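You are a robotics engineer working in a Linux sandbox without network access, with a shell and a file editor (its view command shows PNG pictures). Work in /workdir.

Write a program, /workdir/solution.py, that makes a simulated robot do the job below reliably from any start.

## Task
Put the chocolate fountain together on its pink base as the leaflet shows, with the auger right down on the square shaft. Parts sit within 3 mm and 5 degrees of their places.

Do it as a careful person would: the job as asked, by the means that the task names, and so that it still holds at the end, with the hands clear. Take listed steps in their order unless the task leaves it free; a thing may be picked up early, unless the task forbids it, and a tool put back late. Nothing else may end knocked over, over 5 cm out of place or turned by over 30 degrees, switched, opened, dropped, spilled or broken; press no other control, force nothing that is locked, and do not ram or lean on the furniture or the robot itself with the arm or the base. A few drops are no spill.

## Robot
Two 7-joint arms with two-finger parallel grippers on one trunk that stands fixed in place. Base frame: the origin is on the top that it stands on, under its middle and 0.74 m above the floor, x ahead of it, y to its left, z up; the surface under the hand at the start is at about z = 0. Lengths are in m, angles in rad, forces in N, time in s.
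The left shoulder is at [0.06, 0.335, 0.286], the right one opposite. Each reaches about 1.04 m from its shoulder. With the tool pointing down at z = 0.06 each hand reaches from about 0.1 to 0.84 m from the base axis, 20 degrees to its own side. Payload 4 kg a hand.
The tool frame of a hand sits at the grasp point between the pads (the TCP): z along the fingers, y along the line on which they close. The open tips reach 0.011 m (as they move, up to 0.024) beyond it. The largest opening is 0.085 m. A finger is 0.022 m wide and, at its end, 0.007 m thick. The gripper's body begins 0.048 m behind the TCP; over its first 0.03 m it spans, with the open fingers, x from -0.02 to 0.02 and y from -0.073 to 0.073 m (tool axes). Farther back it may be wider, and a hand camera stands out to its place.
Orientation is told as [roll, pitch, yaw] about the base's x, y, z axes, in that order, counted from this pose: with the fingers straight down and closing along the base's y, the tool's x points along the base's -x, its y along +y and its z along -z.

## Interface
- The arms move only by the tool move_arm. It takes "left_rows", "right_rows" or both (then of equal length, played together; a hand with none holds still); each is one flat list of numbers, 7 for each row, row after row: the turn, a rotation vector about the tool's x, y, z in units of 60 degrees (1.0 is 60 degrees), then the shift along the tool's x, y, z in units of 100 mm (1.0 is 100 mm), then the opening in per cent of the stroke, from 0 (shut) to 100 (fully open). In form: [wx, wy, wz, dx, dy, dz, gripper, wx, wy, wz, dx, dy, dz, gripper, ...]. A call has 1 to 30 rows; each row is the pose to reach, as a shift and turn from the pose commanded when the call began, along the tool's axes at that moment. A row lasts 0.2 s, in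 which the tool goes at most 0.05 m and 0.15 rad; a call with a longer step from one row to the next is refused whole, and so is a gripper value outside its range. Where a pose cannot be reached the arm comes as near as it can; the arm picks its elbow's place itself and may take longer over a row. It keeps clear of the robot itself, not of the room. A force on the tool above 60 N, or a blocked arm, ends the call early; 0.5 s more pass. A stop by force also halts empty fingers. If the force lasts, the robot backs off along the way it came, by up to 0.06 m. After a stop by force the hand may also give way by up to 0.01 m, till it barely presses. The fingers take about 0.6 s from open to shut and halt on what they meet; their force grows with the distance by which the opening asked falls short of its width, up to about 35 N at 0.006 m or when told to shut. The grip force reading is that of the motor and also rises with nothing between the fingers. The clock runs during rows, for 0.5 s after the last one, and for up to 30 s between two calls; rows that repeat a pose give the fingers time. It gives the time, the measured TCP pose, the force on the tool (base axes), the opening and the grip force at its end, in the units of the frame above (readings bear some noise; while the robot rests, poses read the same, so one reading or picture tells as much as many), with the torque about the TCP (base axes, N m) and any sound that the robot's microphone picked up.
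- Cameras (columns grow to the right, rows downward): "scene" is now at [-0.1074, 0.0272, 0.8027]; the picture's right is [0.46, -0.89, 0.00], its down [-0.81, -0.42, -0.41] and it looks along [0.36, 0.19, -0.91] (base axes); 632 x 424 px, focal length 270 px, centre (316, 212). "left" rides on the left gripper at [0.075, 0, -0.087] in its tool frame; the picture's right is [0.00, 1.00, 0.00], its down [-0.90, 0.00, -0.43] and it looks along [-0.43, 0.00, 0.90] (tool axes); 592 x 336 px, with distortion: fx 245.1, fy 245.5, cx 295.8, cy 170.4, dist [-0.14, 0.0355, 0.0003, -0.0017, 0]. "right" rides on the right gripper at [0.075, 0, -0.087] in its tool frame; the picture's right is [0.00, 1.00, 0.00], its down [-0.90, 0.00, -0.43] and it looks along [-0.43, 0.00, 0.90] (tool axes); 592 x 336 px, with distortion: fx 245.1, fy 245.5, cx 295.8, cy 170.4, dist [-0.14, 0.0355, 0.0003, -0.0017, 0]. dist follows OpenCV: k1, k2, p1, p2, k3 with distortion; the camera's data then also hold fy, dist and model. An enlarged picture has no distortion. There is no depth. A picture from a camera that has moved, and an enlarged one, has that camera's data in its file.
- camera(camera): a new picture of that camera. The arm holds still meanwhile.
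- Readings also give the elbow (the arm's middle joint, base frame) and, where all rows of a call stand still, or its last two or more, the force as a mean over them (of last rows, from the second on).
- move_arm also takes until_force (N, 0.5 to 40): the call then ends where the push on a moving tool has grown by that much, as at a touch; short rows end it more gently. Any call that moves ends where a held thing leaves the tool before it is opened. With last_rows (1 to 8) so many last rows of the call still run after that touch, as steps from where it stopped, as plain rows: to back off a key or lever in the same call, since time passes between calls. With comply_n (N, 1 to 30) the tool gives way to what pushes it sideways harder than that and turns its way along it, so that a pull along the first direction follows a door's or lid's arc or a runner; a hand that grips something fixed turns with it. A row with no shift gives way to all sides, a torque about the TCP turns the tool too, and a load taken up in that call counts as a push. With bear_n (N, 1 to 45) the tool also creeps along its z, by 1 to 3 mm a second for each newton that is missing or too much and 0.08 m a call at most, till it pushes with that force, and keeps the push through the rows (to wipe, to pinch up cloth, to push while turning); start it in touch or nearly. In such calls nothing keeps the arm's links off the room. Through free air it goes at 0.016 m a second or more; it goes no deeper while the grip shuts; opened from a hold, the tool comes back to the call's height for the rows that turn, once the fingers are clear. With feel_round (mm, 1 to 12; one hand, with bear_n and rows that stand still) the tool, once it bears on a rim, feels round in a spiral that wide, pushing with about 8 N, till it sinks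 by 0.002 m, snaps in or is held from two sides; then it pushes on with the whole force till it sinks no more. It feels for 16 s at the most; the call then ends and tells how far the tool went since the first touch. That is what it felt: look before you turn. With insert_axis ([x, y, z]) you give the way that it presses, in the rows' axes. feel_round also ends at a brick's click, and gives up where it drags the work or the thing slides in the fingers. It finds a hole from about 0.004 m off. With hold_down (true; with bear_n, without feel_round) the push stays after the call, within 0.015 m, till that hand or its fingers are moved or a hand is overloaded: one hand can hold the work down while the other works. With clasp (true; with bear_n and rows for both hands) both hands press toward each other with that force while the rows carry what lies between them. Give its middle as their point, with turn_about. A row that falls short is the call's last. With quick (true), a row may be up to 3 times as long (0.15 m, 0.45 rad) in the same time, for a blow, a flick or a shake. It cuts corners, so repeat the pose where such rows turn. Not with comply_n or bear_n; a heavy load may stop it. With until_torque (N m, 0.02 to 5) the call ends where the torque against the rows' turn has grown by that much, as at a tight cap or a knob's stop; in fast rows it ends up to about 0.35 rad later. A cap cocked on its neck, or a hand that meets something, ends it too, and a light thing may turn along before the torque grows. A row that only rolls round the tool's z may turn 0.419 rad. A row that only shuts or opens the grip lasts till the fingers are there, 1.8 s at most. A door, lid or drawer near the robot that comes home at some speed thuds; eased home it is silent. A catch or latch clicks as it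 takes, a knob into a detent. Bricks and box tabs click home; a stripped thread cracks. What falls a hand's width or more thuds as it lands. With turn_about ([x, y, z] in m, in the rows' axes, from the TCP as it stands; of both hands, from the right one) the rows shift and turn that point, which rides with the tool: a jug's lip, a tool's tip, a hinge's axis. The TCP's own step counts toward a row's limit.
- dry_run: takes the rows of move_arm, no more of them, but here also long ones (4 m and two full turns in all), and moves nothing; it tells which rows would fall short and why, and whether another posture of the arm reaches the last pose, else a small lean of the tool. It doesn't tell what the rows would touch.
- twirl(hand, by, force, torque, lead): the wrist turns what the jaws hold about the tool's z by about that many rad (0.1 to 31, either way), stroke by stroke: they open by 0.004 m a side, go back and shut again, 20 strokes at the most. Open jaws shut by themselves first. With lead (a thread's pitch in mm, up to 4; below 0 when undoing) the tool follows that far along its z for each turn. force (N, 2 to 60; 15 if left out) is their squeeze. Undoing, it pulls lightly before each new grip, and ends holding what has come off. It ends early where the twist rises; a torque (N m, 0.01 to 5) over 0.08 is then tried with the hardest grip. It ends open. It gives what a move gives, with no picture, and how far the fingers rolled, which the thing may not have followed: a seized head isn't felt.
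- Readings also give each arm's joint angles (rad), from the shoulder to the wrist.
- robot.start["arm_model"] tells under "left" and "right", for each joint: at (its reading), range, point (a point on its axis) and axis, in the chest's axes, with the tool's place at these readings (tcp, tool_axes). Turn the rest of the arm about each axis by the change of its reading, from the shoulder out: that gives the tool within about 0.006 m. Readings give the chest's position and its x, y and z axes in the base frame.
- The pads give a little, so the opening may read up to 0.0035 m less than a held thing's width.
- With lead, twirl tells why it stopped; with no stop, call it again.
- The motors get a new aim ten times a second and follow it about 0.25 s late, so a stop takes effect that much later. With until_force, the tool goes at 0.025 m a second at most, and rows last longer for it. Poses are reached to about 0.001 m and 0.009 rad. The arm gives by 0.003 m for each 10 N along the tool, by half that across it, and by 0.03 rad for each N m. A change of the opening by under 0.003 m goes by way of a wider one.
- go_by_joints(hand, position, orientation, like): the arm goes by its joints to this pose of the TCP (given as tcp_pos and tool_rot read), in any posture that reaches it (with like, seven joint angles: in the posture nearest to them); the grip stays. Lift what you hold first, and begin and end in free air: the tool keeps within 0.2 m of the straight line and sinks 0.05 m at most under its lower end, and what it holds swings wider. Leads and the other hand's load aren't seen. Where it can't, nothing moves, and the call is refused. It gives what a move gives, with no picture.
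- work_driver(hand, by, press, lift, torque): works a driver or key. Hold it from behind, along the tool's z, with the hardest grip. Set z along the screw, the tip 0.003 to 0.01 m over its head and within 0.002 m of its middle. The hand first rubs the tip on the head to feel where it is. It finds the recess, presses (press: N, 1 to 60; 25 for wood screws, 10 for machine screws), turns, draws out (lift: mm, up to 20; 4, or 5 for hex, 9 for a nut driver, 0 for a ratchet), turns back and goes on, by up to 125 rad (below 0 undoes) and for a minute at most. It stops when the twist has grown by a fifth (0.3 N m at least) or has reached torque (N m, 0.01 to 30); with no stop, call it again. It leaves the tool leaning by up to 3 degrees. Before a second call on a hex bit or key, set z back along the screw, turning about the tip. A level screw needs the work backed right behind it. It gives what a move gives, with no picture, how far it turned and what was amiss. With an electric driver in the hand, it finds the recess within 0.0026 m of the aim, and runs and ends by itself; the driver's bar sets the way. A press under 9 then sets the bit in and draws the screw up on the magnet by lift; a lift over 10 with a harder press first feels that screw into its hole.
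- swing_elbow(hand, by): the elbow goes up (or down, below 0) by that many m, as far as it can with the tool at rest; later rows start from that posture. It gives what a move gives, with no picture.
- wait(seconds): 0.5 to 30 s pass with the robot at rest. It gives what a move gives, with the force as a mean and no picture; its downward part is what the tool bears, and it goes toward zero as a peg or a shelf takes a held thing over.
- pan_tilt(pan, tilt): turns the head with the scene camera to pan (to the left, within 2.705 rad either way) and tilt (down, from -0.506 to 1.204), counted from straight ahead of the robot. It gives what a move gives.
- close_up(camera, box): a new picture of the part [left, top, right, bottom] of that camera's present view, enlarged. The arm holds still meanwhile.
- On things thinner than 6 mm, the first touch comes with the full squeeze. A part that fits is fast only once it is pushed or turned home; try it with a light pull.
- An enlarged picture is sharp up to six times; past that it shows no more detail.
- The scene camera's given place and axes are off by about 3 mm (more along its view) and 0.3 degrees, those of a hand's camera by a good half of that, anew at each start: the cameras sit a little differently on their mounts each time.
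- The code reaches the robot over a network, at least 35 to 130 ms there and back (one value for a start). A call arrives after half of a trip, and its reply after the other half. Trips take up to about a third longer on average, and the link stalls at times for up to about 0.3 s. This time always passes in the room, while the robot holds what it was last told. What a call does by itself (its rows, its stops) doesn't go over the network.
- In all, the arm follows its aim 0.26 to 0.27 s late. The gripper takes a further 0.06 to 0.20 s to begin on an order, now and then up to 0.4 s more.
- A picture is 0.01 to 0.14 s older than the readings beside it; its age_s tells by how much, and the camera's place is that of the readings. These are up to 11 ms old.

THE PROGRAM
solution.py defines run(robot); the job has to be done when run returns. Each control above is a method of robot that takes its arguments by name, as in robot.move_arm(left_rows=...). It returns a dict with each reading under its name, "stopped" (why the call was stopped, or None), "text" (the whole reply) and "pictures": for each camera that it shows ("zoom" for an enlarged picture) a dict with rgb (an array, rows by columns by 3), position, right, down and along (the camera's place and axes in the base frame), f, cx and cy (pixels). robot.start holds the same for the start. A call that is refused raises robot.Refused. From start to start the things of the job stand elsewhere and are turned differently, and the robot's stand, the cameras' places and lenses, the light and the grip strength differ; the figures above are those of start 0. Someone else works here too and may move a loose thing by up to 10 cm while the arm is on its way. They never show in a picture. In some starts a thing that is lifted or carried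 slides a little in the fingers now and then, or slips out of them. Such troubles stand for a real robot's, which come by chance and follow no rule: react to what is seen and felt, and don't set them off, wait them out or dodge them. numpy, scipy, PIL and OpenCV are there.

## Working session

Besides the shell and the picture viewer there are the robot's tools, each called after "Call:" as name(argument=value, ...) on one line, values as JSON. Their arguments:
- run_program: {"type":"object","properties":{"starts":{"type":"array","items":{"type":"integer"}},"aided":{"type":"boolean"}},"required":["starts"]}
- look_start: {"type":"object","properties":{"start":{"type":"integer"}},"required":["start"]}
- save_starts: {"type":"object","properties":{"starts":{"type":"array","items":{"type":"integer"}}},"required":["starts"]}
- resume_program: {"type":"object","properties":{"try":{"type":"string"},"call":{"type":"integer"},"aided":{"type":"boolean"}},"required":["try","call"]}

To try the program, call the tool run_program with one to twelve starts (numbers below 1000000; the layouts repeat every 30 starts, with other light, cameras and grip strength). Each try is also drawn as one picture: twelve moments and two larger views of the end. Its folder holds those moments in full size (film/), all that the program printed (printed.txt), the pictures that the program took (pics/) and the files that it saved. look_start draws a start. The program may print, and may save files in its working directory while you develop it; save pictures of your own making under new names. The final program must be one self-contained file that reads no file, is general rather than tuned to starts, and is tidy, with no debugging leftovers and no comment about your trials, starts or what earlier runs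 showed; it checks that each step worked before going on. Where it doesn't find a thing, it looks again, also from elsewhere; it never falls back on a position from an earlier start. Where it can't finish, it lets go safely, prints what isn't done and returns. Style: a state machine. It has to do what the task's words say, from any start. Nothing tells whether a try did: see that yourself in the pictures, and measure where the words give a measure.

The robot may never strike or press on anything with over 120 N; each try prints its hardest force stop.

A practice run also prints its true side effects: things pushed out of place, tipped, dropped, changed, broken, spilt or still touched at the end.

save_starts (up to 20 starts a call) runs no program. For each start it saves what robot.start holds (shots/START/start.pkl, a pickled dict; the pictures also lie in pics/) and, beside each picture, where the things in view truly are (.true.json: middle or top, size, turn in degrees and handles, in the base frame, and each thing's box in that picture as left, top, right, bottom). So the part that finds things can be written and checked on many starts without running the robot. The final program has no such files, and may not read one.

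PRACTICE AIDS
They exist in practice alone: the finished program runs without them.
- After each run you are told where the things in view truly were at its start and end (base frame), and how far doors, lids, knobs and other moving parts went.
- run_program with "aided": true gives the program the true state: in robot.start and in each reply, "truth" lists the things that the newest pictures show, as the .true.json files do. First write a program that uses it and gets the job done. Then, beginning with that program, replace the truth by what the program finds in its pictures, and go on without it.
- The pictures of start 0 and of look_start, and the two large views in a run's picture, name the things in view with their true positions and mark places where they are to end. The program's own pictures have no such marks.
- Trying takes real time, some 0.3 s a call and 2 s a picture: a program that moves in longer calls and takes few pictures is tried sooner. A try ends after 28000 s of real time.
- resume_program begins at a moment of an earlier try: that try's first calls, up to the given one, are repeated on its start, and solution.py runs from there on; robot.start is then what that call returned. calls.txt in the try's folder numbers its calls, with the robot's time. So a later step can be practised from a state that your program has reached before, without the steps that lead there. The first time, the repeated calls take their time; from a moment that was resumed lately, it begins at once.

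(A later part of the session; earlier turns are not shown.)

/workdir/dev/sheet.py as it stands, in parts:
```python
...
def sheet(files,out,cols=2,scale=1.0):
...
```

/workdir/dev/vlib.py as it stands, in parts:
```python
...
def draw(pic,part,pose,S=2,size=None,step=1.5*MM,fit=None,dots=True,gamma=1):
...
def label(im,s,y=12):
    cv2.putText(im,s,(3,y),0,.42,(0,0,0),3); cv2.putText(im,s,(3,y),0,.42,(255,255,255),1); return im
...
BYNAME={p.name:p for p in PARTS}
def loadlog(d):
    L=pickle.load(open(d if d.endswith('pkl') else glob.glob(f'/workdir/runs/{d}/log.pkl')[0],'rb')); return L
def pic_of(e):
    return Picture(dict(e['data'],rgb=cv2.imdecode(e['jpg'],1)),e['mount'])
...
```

```bash
cd /workdir; sed -n 1,104p src/d_arm.py; cd dev; python - <<'E'
from vlib import *
A=loadlog('035_start109'); B=loadlog('035_start136'); ims=[]
for L,k in ((A,104),(A,105),(A,106),(B,62),(B,63),(B,64)):
    e=L['pics'][k]; ims.append(label(draw(pic_of(e),BYNAME[e['part']],e['pose'],size=400,gamma=1.3,dots=k%2),f"{k} {e['part']} {e['match']:.2f}"))
sheet(ims,'/workdir/pics/a.png',3)
E
```

```text
# ---------------------------------------------------------------- the arms and the room

STROKE = 0.085
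PAD_HALF = 0.011
PAD_BALLS = 16
LINK_BALLS = 12


def tip_reach(opening):
    """How far beyond the TCP the fingers end; they grow longer as they shut."""
    return np.interp(opening, (0.026, 0.04, 0.055, 0.07, STROKE), (0.0225, 0.0215, 0.02, 0.0165, 0.011))


def hand_balls(opening):
    """Balls (x, y, z, radius) in the tool frame that fill pads, finger links, palm, camera and wrist."""
    half, tip = opening / 2, tip_reach(opening)
    balls = [(x, side * (half + 0.004), tip - back, 0.006)
             for side in (1, -1) for x in (0.006, -0.006) for back in (0.006, 0.016, 0.026, 0.036)]
    for side in (1, -1):
        balls += [(0, side * (half + 0.015), tip - 0.045, 0.016), (0, side * (half / 2 + 0.033), -0.06, 0.02),
                  (0, side * 0.04, -0.085, 0.021), (0, side * (half / 2 + 0.006), -0.06, 0.02),
                  (0.062, side * 0.03, -0.152, 0.023)]
    balls += [(0, 0, -0.073, 0.025), (-0.044, 0, -0.094, 0.017), (-0.044, 0, -0.11, 0.017), (0.085, 0, -0.099, 0.02),
              (0.06, 0, -0.12, 0.016), (0.062, 0, -0.152, 0.023), (0, 0, -0.112, 0.041), (0, 0, -0.145, 0.045)]
    return np.array(balls + [(0, 0, -back, 0.053) for back in (0.185, 0.225, 0.265, 0.31)])


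def grasps(step, yaw, tilt):
    """Tool poses in the part's frame, leaning by tilt with the camera uppermost."""
    axes = turn(np.multiply.outer(tilt, (0, 1, 0))) @ FINGERS_DOWN
    corner = polar(PAD_HALF * np.cos(2 * tilt), 0, step.fingertip * MM)
    return upright(0, 0, 0, yaw) @ frame(corner - axes @ (-PAD_HALF, 0, tip_reach(step.width * MM)), axes)


def pinches(step, yaw, tilt, bite):
    """Tool poses from any side of the part, with the fingertips so far past its axis."""
    axes = about_z(yaw) @ turn(np.multiply.outer(tilt, (0, 1, 0))) @ FINGERS_DOWN
    return backed(frame(UP * step.fingertip * MM, axes), tip_reach(step.width * MM) - bite)


def backed(tool, by):
    return tool @ upright(0, 0, -by)


def dread(gap, wanted):
    """A cost that grows from nothing at the wanted gap to one at none, and is endless beyond."""
    return np.where(gap > 0, np.clip(1 - gap / wanted, 0, 1) ** 2, np.inf)


def from_line(points, start, end):
    way = np.subtract(end, start)
    share = np.clip((points - start) @ way / (way @ way), 0, 1)
    return np.linalg.norm(points - start - share[..., None] * way, axis=-1)


class Arm:
    """One arm's kinematics, for many postures at once."""

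    def __init__(self, model, chest):
        self.rest = np.array(model["at"])
        self.low, self.high = np.transpose(model["range"])
        self.axes, self.points = unit(np.array(model["axis"])), np.add(model["point"], chest)
        self.tool = frame(np.add(model["tcp"], chest), turn(turn_of(np.transpose(model["tool_axes"]))))
        self.foot = self.points[0] * (1, 1, 0)
        self.skews = np.cross(np.eye(3), self.axes[:, None])

    def forward(self, joints):
        """The tool's pose, and a point and the direction of each joint's axis."""
        angles = (joints - self.rest)[..., None, None]
        turns = np.eye(3) + np.sin(angles) * self.skews + (1 - np.cos(angles)) * (self.skews @ self.skews)
        axes, place = np.broadcast_to(np.eye(3), joints.shape[:-1] + (3, 3)), 0.0
        points, ways = [], []
        for index, point in enumerate(self.points):
            points.append(axes @ point + place)
            ways.append(axes @ self.axes[index])
            axes = axes @ turns[..., index, :, :]
            place = points[-1] - axes @ point
        return frame(place, axes) @ self.tool, np.stack(points, -2), np.stack(ways, -2)

    def solve(self, joints, goals, rounds):
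        """Steps the postures toward tool poses with the least joint motion; also tells what is left over."""
        for _ in range(rounds):
            tools, points, ways = self.forward(joints)
            place = tools[..., :3, 3]
            error = np.concatenate([3 * (goals[..., :3, 3] - place),
                                    turn_of(goals[..., :3, :3] @ np.swapaxes(tools[..., :3, :3], -1, -2))], -1)
            slopes = np.concatenate([3 * np.cross(ways, place[..., None, :] - points), ways], -1)
            square = np.swapaxes(slopes, -1, -2) @ slopes + 1e-3 * np.eye(6)
            step = (slopes @ np.linalg.solve(square, error[..., None]))[..., 0]
            step /= np.maximum(abs(step).max(-1, keepdims=True) / 0.5, 1)
            joints = np.clip(joints + step, self.low, self.high)
        return joints, np.linalg.norm(error, axis=-1)

    def track(self, joints, paths):
        """The postures along paths of tool poses, and whether each path can be followed."""
        postures, fine = [], True
        for goals in np.swapaxes(paths, 0, 1):
            joints, left = self.solve(joints, goals, 3)
            postures.append(joints)
            fine = fine & (left < 0.01)
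        return np.stack(postures, 1), fine

    def freedom(self, joints):
        """How far a posture is from the nearest joint limit, and from a stretched elbow."""
```

View /workdir/pics/a.png

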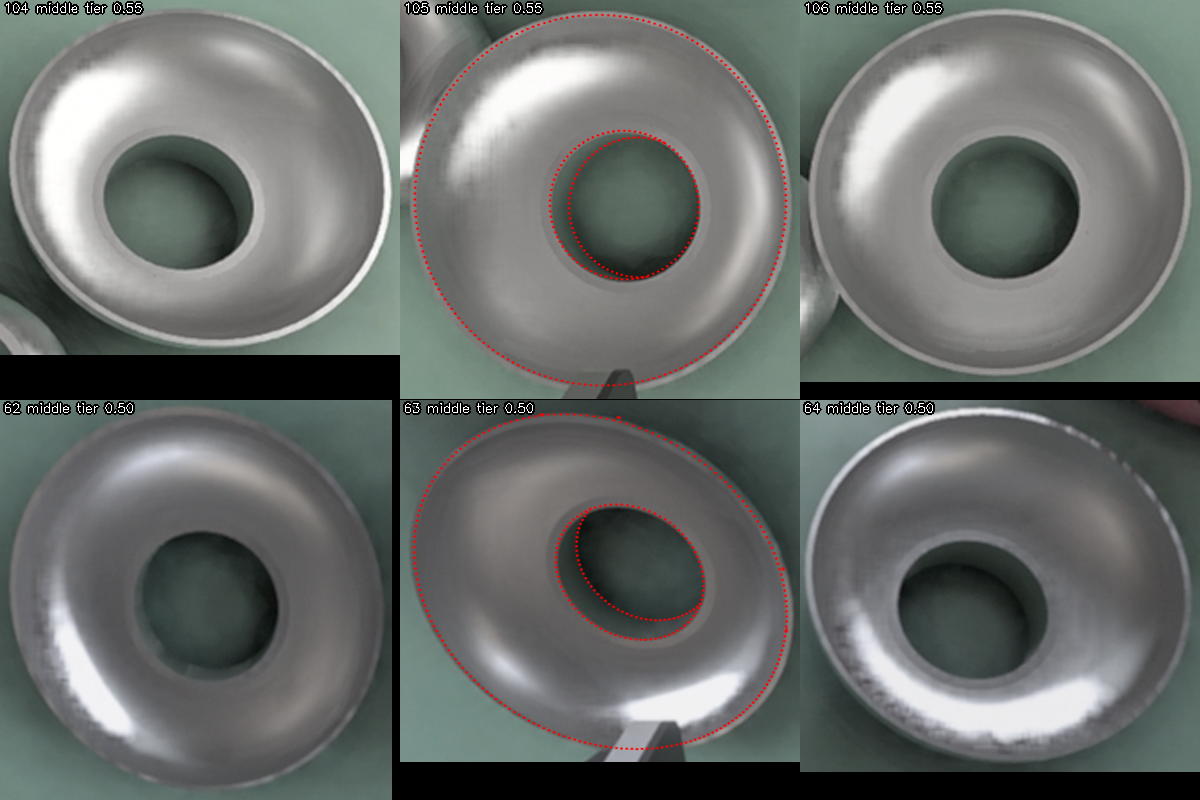

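```bash
cd /workdir; ls; ls src dev; wc -l src/*.py; cat src/i_job.py
```

```text
__pycache__
dev
pics
runs
shots
solution.py
src
start0
dev:
__pycache__
build.sh
cal.pkl
d1.py
d2.py
d3.py
d4.py
d5.py
data.py
e1.py
e2.py
e3.py
e4.py
e5.py
e6.py
e7.py
e8.py
ed.py
full.py
inj.py
ins.py
k1.py
k2.py
k3.py
k4.py
k5.py
k6.py
k7.py
k8.py
k9.py
m1.py
m2.py
m3.py
m4.py
meas.py
mk.sh
mki.sh
mkr.sh
o0.txt
o1.txt
off.py
p1.py
p2.py
p3.py
p4.py
p5.py
p6.py
q1.py
q2.py
res.py
sheet.py
show.py
snap.py
src_v1
src_v2
src_v3
src_v4
src_v5
src_v6
st1.py
st2.py
st3.py
t1.py
t10.py
t11.py
t12.py
t13.py
t14.py
t15.py
t16.py
t17.py
t2.py
t20.py
t21.py
t22.py
t23.py
t24.py
t25.py
t3.py
t4.py
t5.py
t6.py
t7.py
t8.py
t9.py
tl.sh
v1.py
vlib.py
wrap.py
xlib.py

src:
a_base.py
b_parts.py
c_vision.py
d_arm.py
e_rig.py
f_plan.py
g_find.py
h_eyes.py
i_job.py
   112 src/a_base.py
   263 src/b_parts.py
   245 src/c_vision.py
   192 src/d_arm.py
   106 src/e_rig.py
   300 src/f_plan.py
   180 src/g_find.py
   208 src/h_eyes.py
   533 src/i_job.py
  2139 total
# ---------------------------------------------------------------- the job

PATIENCE = 12        # how often a state may be entered for one part
GIVE = 0.0045        # how far the opening may differ from a held part's width
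ASIDES = np.vstack([np.zeros((2, 3))] + [polar(radius, np.arange(count) * 2 * np.pi / count, 0)
                                         for radius, count in ((0.0015, 6), (0.003, 10))])


class Job:
    """The state machine. A state is a method that does its share of the work and returns the next state."""

    def __init__(self, robot):
        self.rig, self.room = Rig(robot), Room()
        self.planner, self.eyes = Planner(self.rig, self.room), Eyes(self.rig, self.room)
        self.done = self.searches = self.truings = 0
        self.upset = self.holding = False
        self.calibrations = dict.fromkeys(HANDS, 3)
        self.hand = self.grasp = self.plan = self.gauged_by = None

    @property
    def step(self):
        return self.plan.errand.step

    @property
    def part(self):
        return self.step.part

    @property
    def stack(self):
        return PARTS[:self.done + 1]

    @property
    def anchor(self):
        """The part of the stack on which the next one is centred."""
        return {BASE: BASE, BASIN: BASIN, AUGER: BASIN, CROWN: CROWN}.get(self.stack[-1], TOWER)

    def target(self, part):
        """Where a part is to sit: as near to the base's axis as its play allows."""
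        step, middle = STEP_OF[part], self.room.poses[self.anchor][:2, 3]
        way = self.room.poses[BASE][:2, 3] - middle
        return upright(*middle + unit(way) * min(np.linalg.norm(way), step.play * MM), step.seat * MM)

    def sits(self, part, pose):
        seat = self.target(part)
        return apart(seat, pose) < 0.005 and -0.012 < pose[2, 3] - seat[2, 3] < 0.005 and lean_of(pose) < 5 * DEG

    def load(self):
        """The pose of the part in the hand."""
        return self.rig.tool(self.hand) @ np.linalg.inv(self.grasp)

    # ------------------------------------------------------------ moving and looking

    def go(self, hand, joints, *load):
        self.gauged_by = None
        for _ in range(2):
            route = self.planner.route(hand, joints, *load)
            if route is not None and all(self.rig.swing(hand, posture) for posture in route[1:]):
                return True
        return False

    def withdraw(self, hand, goal, pace, **guard):
        """Moves an empty hand straight toward a pose, as far as the arm has room."""
        self.rig.follow(hand, [self.planner.way_out(hand, goal)], pace, **guard)

    def park(self, *hands):
        for hand in hands:
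            if abs(self.rig.joints(hand) - REST).max() > 0.1 and not self.go(hand, REST):
                self.withdraw(hand, shifted(self.rig.tool(hand), 0.1 * UP), 0.005, until_force=5)
                if not self.go(hand, REST):
                    raise GiveUp(f"the {hand} arm finds no way to its rest")

    def look_at(self, hand, part, ranges, earlier=(), slants=(8, 40)):
        """Brings a hand's camera to where it sees a part, turned well away from earlier views."""
        self.park(other(hand))
        pose = self.room.poses[part]
        joints, eyes, costs = self.planner.views(hand, carry(pose, UP * part.height * 0.7)[0], ranges, slants)
        if earlier:
            headings = np.arctan2(eyes[:, 1, 0], eyes[:, 0, 0])
            costs -= 3 * np.min([abs(wrap(headings - np.arctan2(eye[1, 0], eye[0, 0]))) for eye in earlier], 0)
        others = [thing for thing in self.room.poses if apart(self.room.poses[thing], pose) < 0.02]
        best = [index for index in np.argsort(costs)[:40]
                if self.room.hides(carry(pose, part.skin), eyes[index, :3, 3], others).mean() < 0.15]
        return any(self.go(hand, joints[index]) for index in best[:3])

    def look_over(self, centre, nearest, places, earlier=()):
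        """Brings a camera to where it sees most places round a centre, away from earlier eyes. Gives its hand."""
        for hand in HANDS if centre[1] > 0 else HANDS[::-1]:
            self.park(other(hand))
            joints, eyes, costs = self.planner.views(hand, centre, (nearest, nearest + 0.2), (0, 50))
            sights = eyes[:, :3, 3] - centre
            costs += 10 * np.linalg.norm(sights, axis=1)
            if earlier:
                costs -= 4 * np.arccos(np.clip(unit(sights) @ unit(earlier - centre).T, 0.5, 1).max(1))
            best = np.argsort(costs)[:40]
            costs[best] -= [6 * np.mean(~self.room.hides(places, centre + sights[index])) for index in best]
            if any(self.go(hand, joints[index]) for index in np.argsort(costs)[:3]):
                return hand
        return None

    def pursue(self, leads):
        """Follows the best leads with the hands' cameras, and enters the parts that it finds."""
        for lead in sorted(leads, key=lambda lead: -lead.score)[:4 * len(self.room.lost)]:
            if lead.part in self.room.lost and lead.pose is None:
                self.examine(lead)
            elif lead.part in self.room.lost and not self.room.clashes(lead.part, lead.pose):
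                self.confirm(lead.part, lead.pose)

    def examine(self, lead):
        """Looks from three sides for a part that may lie anyhow."""
        part, views, eyes, fits = lead.part, [], [], []
        ring = lead.centre + polar(lead.reach + 0.6 * part.size, np.arange(12) * np.pi / 6,
                                   np.resize((-0.6, 0.6), 12) * part.size)
        while len(views) < 3 and (hand := self.look_over(lead.centre, 0.16 + lead.reach, ring, eyes)):
            views.append((self.eyes.explain(self.rig.zoom(hand, ring), self.stack), self.eyes.blocker()))
            eyes.append(views[-1][0].eye)
        while len(views) > 1 and len(fits) < 3 and not any(fit.worth() > 0.47 for fit in fits):
            fits.append(self.eyes.rummage(lead, views))
        best = max(fits, key=Fit.worth, default=None)
        if best and best.worth() > 0.47:
            self.room.enter(part, settled(part, best.pose))
        elif best and best.worth() > 0.25:
            self.confirm(part, settled(part, best.pose), eyes)

    def confirm(self, part, pose, earlier=()):
        """Enters a part where it seems to be, if it is seen there from yet another side."""
        hand = self.look_over(part.middle(pose), 0.2, carry(pose, part.skin), earlier)
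        fit = hand and self.eyes.refit(hand, part, pose, 0.025)
        if fit and fit.worth() > 0.38:
            self.room.enter(part, settled(part, fit.pose))

    def lose(self, *parts):
        self.room.lost.update(parts)
        self.searches = 0
        return self.find

    def follow_stack(self):
        """Enters how far the head camera has seen the stack go since it last looked."""
        part, seen = self.stack[:2][-1], self.eyes.stack(self.stack)
        if seen is not None and apart(self.room.poses[part], seen) > 0.004:
            self.eyes.move(self.stack, self.room.poses[part], seen)

    def check_auger(self):
        """A bare auger is easily knocked askew. Then it counts as not yet put on."""
        if self.stack[-1] is AUGER:
            self.park(*HANDS)
            if not self.eyes.standing("scene", AUGER, self.room.poses[AUGER], 0.003):
                self.done, self.upset = self.done - 1, True
                self.room.lost.add(AUGER)

    def centre(self, aside):
        """Moves the part level to the stack's axis, or a little aside of it."""
        for _ in range(3):
            way = (self.target(self.part)[:3, 3] + aside - self.load()[:3, 3]) * (1, 1, 0)
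            if abs(way).max() < 0.6 * MM or not self.rig.shift(self.hand, way, 0.004, until_force=4):
                break

    def lower(self, height, aside, force=4):
        """Brings the part's foot straight down to a height, and tells whether it touched something before that."""
        drop = self.load()[2, 3] - height
        stages = int(np.ceil(drop / 0.034))
        for _ in range(stages):
            self.centre(aside)
            if not self.rig.shift(self.hand, -UP * drop / stages, 0.0012, until_force=force):
                return True
        return False

    def spin(self, angle, rows, **guard):
        """Turns the part about its own axis, and tells whether nothing stopped it."""
        turns = upright(0, 0, 0, np.linspace(0, angle, rows + 1)[1:])
        return self.rig.play(self.hand, self.load() @ turns @ self.grasp, **guard)

    def twist(self, angle):
        """Turns the auger under a light push, and tells whether its socket has dropped on the shaft or caught it."""
        start = self.load()
        for _ in range(2):
            down = -self.rig.tool(self.hand)[2, :3]
            if not self.spin(angle / 2, 25, bear_n=7, insert_axis=down.tolist(), until_torque=0.12):
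                self.spin(-np.sign(angle) * 7 * DEG, 1)
                return True
            if self.load()[2, 3] < start[2, 3] - 0.006:
                return True
        return False

    def shut(self):
        """Shuts the fingers, which centre the part between them, and tells by their opening whether they hold it."""
        seen = np.linalg.inv(self.rig.tool(self.hand)) @ self.room.poses[self.part]
        self.grasp = np.linalg.inv(shifted(seen, (0, -carry(seen, UP * self.step.fingertip * MM)[0, 1], 0)))
        self.rig.grip(self.hand, 0)
        self.holding = abs(self.rig.opening(self.hand) - self.step.width * MM) < GIVE
        return self.holding

    def check_hold(self):
        if self.rig.opening(self.hand) < self.step.width * MM - GIVE:
            raise Dropped

    def measure_hold(self, right):
        """Measures how the part sits in the fingers and, if asked, sets it upright. Tells whether it was made out."""
        self.check_hold()
        self.room.poses[self.part] = self.load()
        fit = self.eyes.held(self.hand, self.part, self.grasp)
        if fit.sound():
            self.grasp = np.linalg.inv(fit.pose) @ self.rig.tool(self.hand)
        if right and lean_of(self.load()) > 0.8 * DEG:
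            self.rig.follow(self.hand, [stood_up(self.load()) @ self.grasp], 0.01)
        return fit.match > 0.28 or self.part is AUGER

    def touch_down(self):
        """Lowers the part till it bears on something."""
        height = carry(self.load(), self.part.skin)[:, 2].min()
        if self.rig.shift(self.hand, -UP * max(height - 0.015, 0), 0.005, until_force=4):
            self.rig.shift(self.hand, -UP * (min(height, 0.015) + 0.01), 0.0012, until_force=2.5)

    def let_go(self, opening):
        self.rig.grip(self.hand, opening)
        self.holding = False
        self.withdraw(self.hand, backed(self.rig.tool(self.hand), HOVER), 0.012)

    # ------------------------------------------------------------ states: finding

    def survey(self):
        """Parks the arms out of the head camera's way, and finds the table and the leaflet."""
        self.room.ends, self.room.far = (-0.4, 0.4), 0.7
        for hand in HANDS:
            tool = self.rig.tool(hand)
            self.rig.follow(hand, [shifted(tool, UP * max(0.36 - tool[2, 3], 0))], 0.04)
            span = self.rig.arms[hand].balls(self.rig.joints(hand), STROKE)[0][:, 1]
            self.room.ends = min(self.room.ends[0], span.min() - 0.06), max(self.room.ends[1], span.max() + 0.06)
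        self.park(*HANDS)
        for pan, tilt in ((0, 1.1), (0.3, 1.0), (-0.3, 1.0), (0, 0.9)):
            picture = self.rig.turn_head(pan, tilt)
            table = find_table(picture)
            if table:
                self.room.ends, self.room.far = table
                self.room.leaflet = find_leaflet(picture, self.room)
            if self.room.leaflet is not None:
                return self.find
        raise GiveUp("the table and the leaflet were not found")

    def find(self):
        """Looks for the missing parts with the head camera."""
        self.park(*HANDS)
        self.searches += 1
        if self.searches > 3:
            raise GiveUp("not found: " + ", ".join(part.name for part in self.room.missing()))
        for part in self.room.lost:
            self.room.poses.pop(part, None)
        leads = self.eyes.scan("scene", self.eyes.tiles(), self.upset)
        if self.upset and BASE in self.room.poses:
            foot, heights = self.room.poses[BASE][:3, 3], (0.056, 0.22 if TOWER in self.stack else 0.1)
            leads += [Lead(0.39, part, foot + UP * np.mean(heights), 0.1, heights) for part in self.room.missing()]
            fit = self.stack[-1] is BASIN and AUGER in self.room.lost and self.eyes.askew(AUGER, self.target(AUGER))
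            if fit and fit.worth() > 0.3:
                self.confirm(AUGER, fit.pose)
        self.pursue(leads)
        return self.search if self.room.lost else self.prepare

    def search(self):
        """Looks for the missing parts with the hands' cameras, where the head camera does not see."""
        self.park(*HANDS)
        places = self.eyes.free_places((-1, -1), (1, 1), 0.02)
        unseen = places[~self.eyes.sees(self.rig.view("scene"), places)] if self.searches < 3 else places
        for _ in range(14):
            if not self.room.lost or len(unseen) < 3:
                break
            centre = unseen[(np.linalg.norm(unseen[:, None] - unseen, axis=-1) < 0.12).sum(1).argmax()]
            near = np.linalg.norm(unseen - centre, axis=1) < 0.2
            if hand := self.look_over(centre, 0.36, unseen[near]):
                near &= self.eyes.sees(self.rig.view(hand), unseen)
                tile = self.eyes.free_places(centre[:2] - 0.2, centre[:2] + 0.2, 0.003)
                self.pursue([lead for lead in self.eyes.scan(hand, [tile], self.upset) if lead.score > 0.42])
            unseen = unseen[~near & (np.linalg.norm(unseen - centre, axis=1) > 0.03)]
        self.upset |= bool(self.room.lost)
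        return self.find if self.room.lost else self.prepare

    def calibrate(self):
        """Looks at the base from all round, to learn how a hand's camera sits."""
        hand, fits = max(HANDS, key=self.calibrations.get), []
        self.calibrations[hand] -= 1
        for ranges in ((0.22, 0.28), (0.14, 0.18)) * 2:
            if self.look_at(hand, BASE, ranges, [fit.picture.pose for fit in fits]):
                fits.append(self.eyes.standing(hand, BASE, self.room.poses[BASE], 0.012))
                if not fits[-1]:
                    return self.lose(BASE)
        if len(fits) > 2:
            pose, misfit = self.eyes.calibrate(hand, fits)
            if misfit < 0.5 * MM:
                if not self.rig.mounts["scene"].any():
                    self.eyes.shift_scene((pose - self.room.poses[BASE])[:3, 3])
                self.room.poses[BASE] = pose
                self.calibrations[hand], self.gauged_by = 0, hand
        return self.prepare

    # ------------------------------------------------------------ states: fetching

    def errands(self):
        """What may be done next, in order of choice. What has fallen on the stack or over is first stood aside."""
        poses = self.room.poses
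        strays = [step for step in STEPS[self.done:] if step.part.lowest(poses[step.part]) > 0.05]
        step = max(strays, key=lambda stray: stray.part.middle(poses[stray.part])[2], default=STEPS[self.done])
        errand = Errand(step, poses[step.part], self.target(step.part), self.stack, False)
        if lean_of(errand.start) > 40 * DEG:
            ways = [replace(step, fingertip=height, width=width) for height, width in step.waists]
        else:
            ways = [replace(step, tilts=(0, 0, step.tilts[2]))]
        asides = [[replace(errand, aside=True, step=replace(way, slack=slack)) for way in ways] for slack in (24, 9)]
        return asides if strays or lean_of(errand.start) > 5 * DEG else [[errand]] + asides

    def prepare(self):
        """Chooses errand, hand and grasp."""
        if any(self.calibrations.values()):
            return self.calibrate
        poses = self.room.poses
        for part in PARTS[self.done + 1:]:
            if not self.sits(part, poses[part]):
                break
            poses[part] = upright(*poses[part][:2, 3], STEP_OF[part].seat * MM, yaw_of(poses[part]))
            self.done += 1
        else:
            return self.finish
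        if gone := self.eyes.gone(PARTS[self.done + 1:] if self.done else PARTS):
            return self.lose(*gone)
        for errands in self.errands():
            plans = []
            for count in (600, 2000):
                if all(plan.cost > 6.5 for plan in plans):
                    plans += [self.planner.fetch(hand, errand, count) for hand in HANDS for errand in errands]
            plan = min(plans, key=lambda plan: plan.cost + 0.5 * (plan.hand != self.gauged_by))
            if np.isfinite(plan.cost):
                self.plan, self.hand = plan, plan.hand
                return self.approach if plan.errand.aside else self.gauge
        self.upset = True
        return self.lose(*(part for part in PARTS[self.done + 1:] if apart(poses[part], errands[0].start) < 0.12))

    def gauge(self):
        """Measures the stack with the hand that is to put the next part on."""
        if self.gauged_by != self.hand:
            self.look_at(self.hand, self.anchor, (0.14, 0.22))
        fit = self.eyes.standing(self.hand, self.anchor, self.room.poses[self.anchor], 0.005)
        if not fit:
            self.park(self.hand)
            self.follow_stack()
            return self.prepare
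        if self.anchor is not BASE or apart(fit.pose, self.room.poses[BASE]) > MM:
            self.room.poses[self.anchor] = fit.pose
        return self.approach

    def approach(self):
        """Brings the open fingers round the part, looking at it on the way."""
        part, hand, self.grasp = self.part, self.hand, self.plan.grasp
        self.park(other(hand))
        self.rig.grip(hand, self.step.spread)
        if not self.go(hand, self.plan.joints):
            return self.prepare
        for distance in (0.035, 0.0):
            before = self.room.poses[part]
            fit = self.eyes.refit(hand, part, before, 0.012 if distance else 0.003)
            if not fit:
                self.rig.follow(hand, [backed(before @ self.grasp, HOVER)])
                return self.lose(part)
            spin = yaw_of(np.linalg.inv(fit.pose) @ before)
            self.grasp = upright(0, 0, 0, spin - wrap(spin, part.period) if part is BASIN else spin) @ self.grasp
            self.room.poses[part] = fit.pose
            tool = fit.pose @ self.grasp
            if distance:
                self.rig.follow(hand, [backed(tool, HOVER - 0.01)])
            self.rig.follow(hand, [backed(tool, distance)], 0.005, until_force=4)
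            if offset(self.rig.tool(hand), backed(tool, distance))[0] > 0.004:
                self.rig.follow(hand, [backed(tool, HOVER)])
                return self.prepare
        return self.take

    def take(self):
        """Sees whether the stack has been moved, and shuts the fingers on the part."""
        if not self.plan.errand.aside:
            self.follow_stack()
        if not self.shut():
            self.let_go(self.step.spread)
            return self.lose(self.part)
        self.truings = 4 if self.part in (TOWER, STABILISER) else 0
        return self.remove if self.plan.errand.aside else self.bring

    # ------------------------------------------------------------ states: putting on

    def bring(self):
        """Carries the part to above the stack."""
        self.plan.errand.seat = self.target(self.part)
        flight = self.planner.delivery(self.hand, self.plan.errand, self.grasp)
        if flight is None or not self.rig.follow(self.hand, flight @ self.grasp, 0.02):
            self.plan.lift = 0.05 * UP
            return self.remove
        return self.align

    def align(self):
        """Sets the part upright over the stack, wherever that and the part in the fingers have got to."""
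        if not self.measure_hold(True) or (self.part is BASIN and self.eyes.stray_pink() > 0.025 ** 2):
            self.plan.lift = 0.045 * UP
            return self.remove
        if self.part is not BASIN:
            self.follow_stack()
        return self.insert

    def insert(self):
        """Lowers the part by touch. Where it catches, it is lifted a little and tried a little aside."""
        seat, home = self.step.seat * MM, yaw_of(self.load())
        self.lower(self.step.entry * MM + 0.007, np.zeros(3))
        for aside in ASIDES:
            touched, caught = self.lower(seat - 0.008, aside), False
            if self.part is AUGER and self.load()[2, 3] > seat + self.step.run * MM:
                caught = self.twist(TWIST if abs(wrap(yaw_of(self.load()) - home)) < TWIST / 2 else -TWIST)
                touched = self.lower(seat - 0.008, aside, 6)
            self.check_hold()
            if not touched:
                break
            if self.load()[2, 3] < seat + (SAG + MM if caught else self.step.run * MM):
                return self.ease if self.part is AUGER else self.release
            self.rig.shift(self.hand, 0.004 * UP, 0.004)
        self.plan.lift = UP * (self.step.entry * MM + OVER - self.load()[2, 3])
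        return self.remove

    def ease(self):
        """Turns the auger to both ends of its play on the square shaft, and leaves it halfway between them."""
        ends = []
        for way in (-1, 1):
            if self.spin(way * 36 * DEG, 28, until_torque=0.12):
                return self.insert
            ends.append(yaw_of(self.load()))
        self.spin(wrap(ends[0] - ends[1]) / 2, 6)
        return self.release

    def release(self):
        self.let_go(self.rig.opening(self.hand) + 0.016)
        return self.verify

    def verify(self):
        """Checks that the part is in its seat, by one clear view or by two doubtful ones from different sides."""
        self.room.poses[self.part] = seat = self.target(self.part) @ upright(0, 0, 0, yaw_of(self.load()))
        self.gauged_by, self.plan.joints, sureness, earlier = self.hand, self.rig.joints(self.hand), 0.0, []
        for _ in range(4):
            if earlier:
                self.look_at(self.hand, self.part, (0.17, 0.26), earlier, (25, 55))
            earlier.append(self.rig.view(self.hand).pose)
            fit = self.eyes.standing(self.hand, self.part, seat, 0.003)
            sureness += fit.match if fit and self.sits(self.part, fit.pose) and abs(fit.rise) < 0.006 else 0
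            if sureness > 0.5:
                self.room.poses[self.part] = upright(*fit.pose[:2, 3], seat[2, 3], yaw_of(seat))
                off_middle = self.truings and apart(fit.pose, seat) > (1.6 - 0.15 * self.truings) * MM
                return self.true_up if off_middle else self.prepare
        return self.review

    def true_up(self):
        """Takes a part again that has much play and sits off the middle, to set it nearer to the base's axis."""
        self.truings -= 1
        tool = self.room.poses[self.part] @ self.grasp
        if not self.go(self.hand, self.plan.joints):
            return self.prepare
        if not self.rig.follow(self.hand, [backed(tool, HOVER - 0.02), tool], 0.005, until_force=4) or not self.shut():
            self.truings = 0
            return self.release
        self.rig.shift(self.hand, 0.003 * UP, 0.003)
        return self.insert

    # ------------------------------------------------------------ states: putting right

    def remove(self):
        """Lifts the part out and carries it to above a free place on the table."""
        if self.rig.shift(self.hand, self.plan.lift, 0.005, until_force=12):
            self.measure_hold(False)
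            errand = replace(self.plan.errand, start=self.load())
            landings = self.planner.landing(self.hand, errand, self.grasp)
            if any(self.go(self.hand, joints, (self.part,), self.grasp) for joints in landings):
                return self.set_down
        self.touch_down()
        return self.recover

    def set_down(self):
        """Stands the part on the table, or lets it tip on to its foot or its side."""
        self.measure_hold(lean_of(self.load()) < 5 * DEG or not self.step.steady)
        self.touch_down()
        self.room.poses[self.part] = pose = self.load()
        self.let_go(self.step.spread)
        fit = lean_of(pose) < 5 * DEG and self.eyes.standing(self.hand, self.part, upright(*pose[:2, 3]), 0.008)
        if not fit:
            return self.review
        self.room.poses[self.part] = fit.pose
        self.check_auger()
        return self.lose() if self.room.lost else self.prepare

    def recover(self):
        """The part is out of the fingers. If it was on its way down, it may have dropped into its seat."""
        threaded = apart(self.load(), self.target(self.part)) < 0.005 and not self.plan.errand.aside
        self.let_go(self.step.spread)
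        return self.verify if threaded and self.part is not AUGER else self.review

    def review(self):
        """The part has fallen, and may have knocked others: draws back and sees what is still in place."""
        self.upset = True
        self.room.lost.add(self.part)
        self.room.poses.pop(self.part, None)
        tool = self.rig.tool(self.hand)
        self.withdraw(self.hand, shifted(tool, UP * max(0.25 - tool[2, 3], 0)), 0.005, until_force=5)
        self.park(*HANDS)
        self.follow_stack()
        self.check_auger()
        known = [part for part in PARTS[self.done + 1:] if part not in self.room.lost]
        return self.lose(*self.eyes.gone(known))

    def finish(self):
        self.park(*HANDS)
        print("The fountain is together.")

    def abandon(self, reason):
        """Says what is not done, lets go of what it holds, and draws the arms back."""
        print(f"Stopped: {reason}. Not put on: {', '.join(part.name for part in PARTS[self.done + 1:]) or 'nothing'}.")
        with suppress(GiveUp, Dropped, self.rig.robot.Refused):
            if self.holding:
                self.touch_down()
                self.let_go(self.step.spread)
            self.park(*HANDS)


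def run(robot):
    job, visits = Job(robot), Counter()
    state = job.survey
    while state:
        visits[state, job.done] += 1
        try:
            if visits[state, job.done] > PATIENCE:
                raise GiveUp(f"no progress at '{state.__name__}'")
            state = state()
        except Dropped:
            state = job.recover
        except (GiveUp, robot.Refused) as reason:
            state = job.abandon(reason)
```

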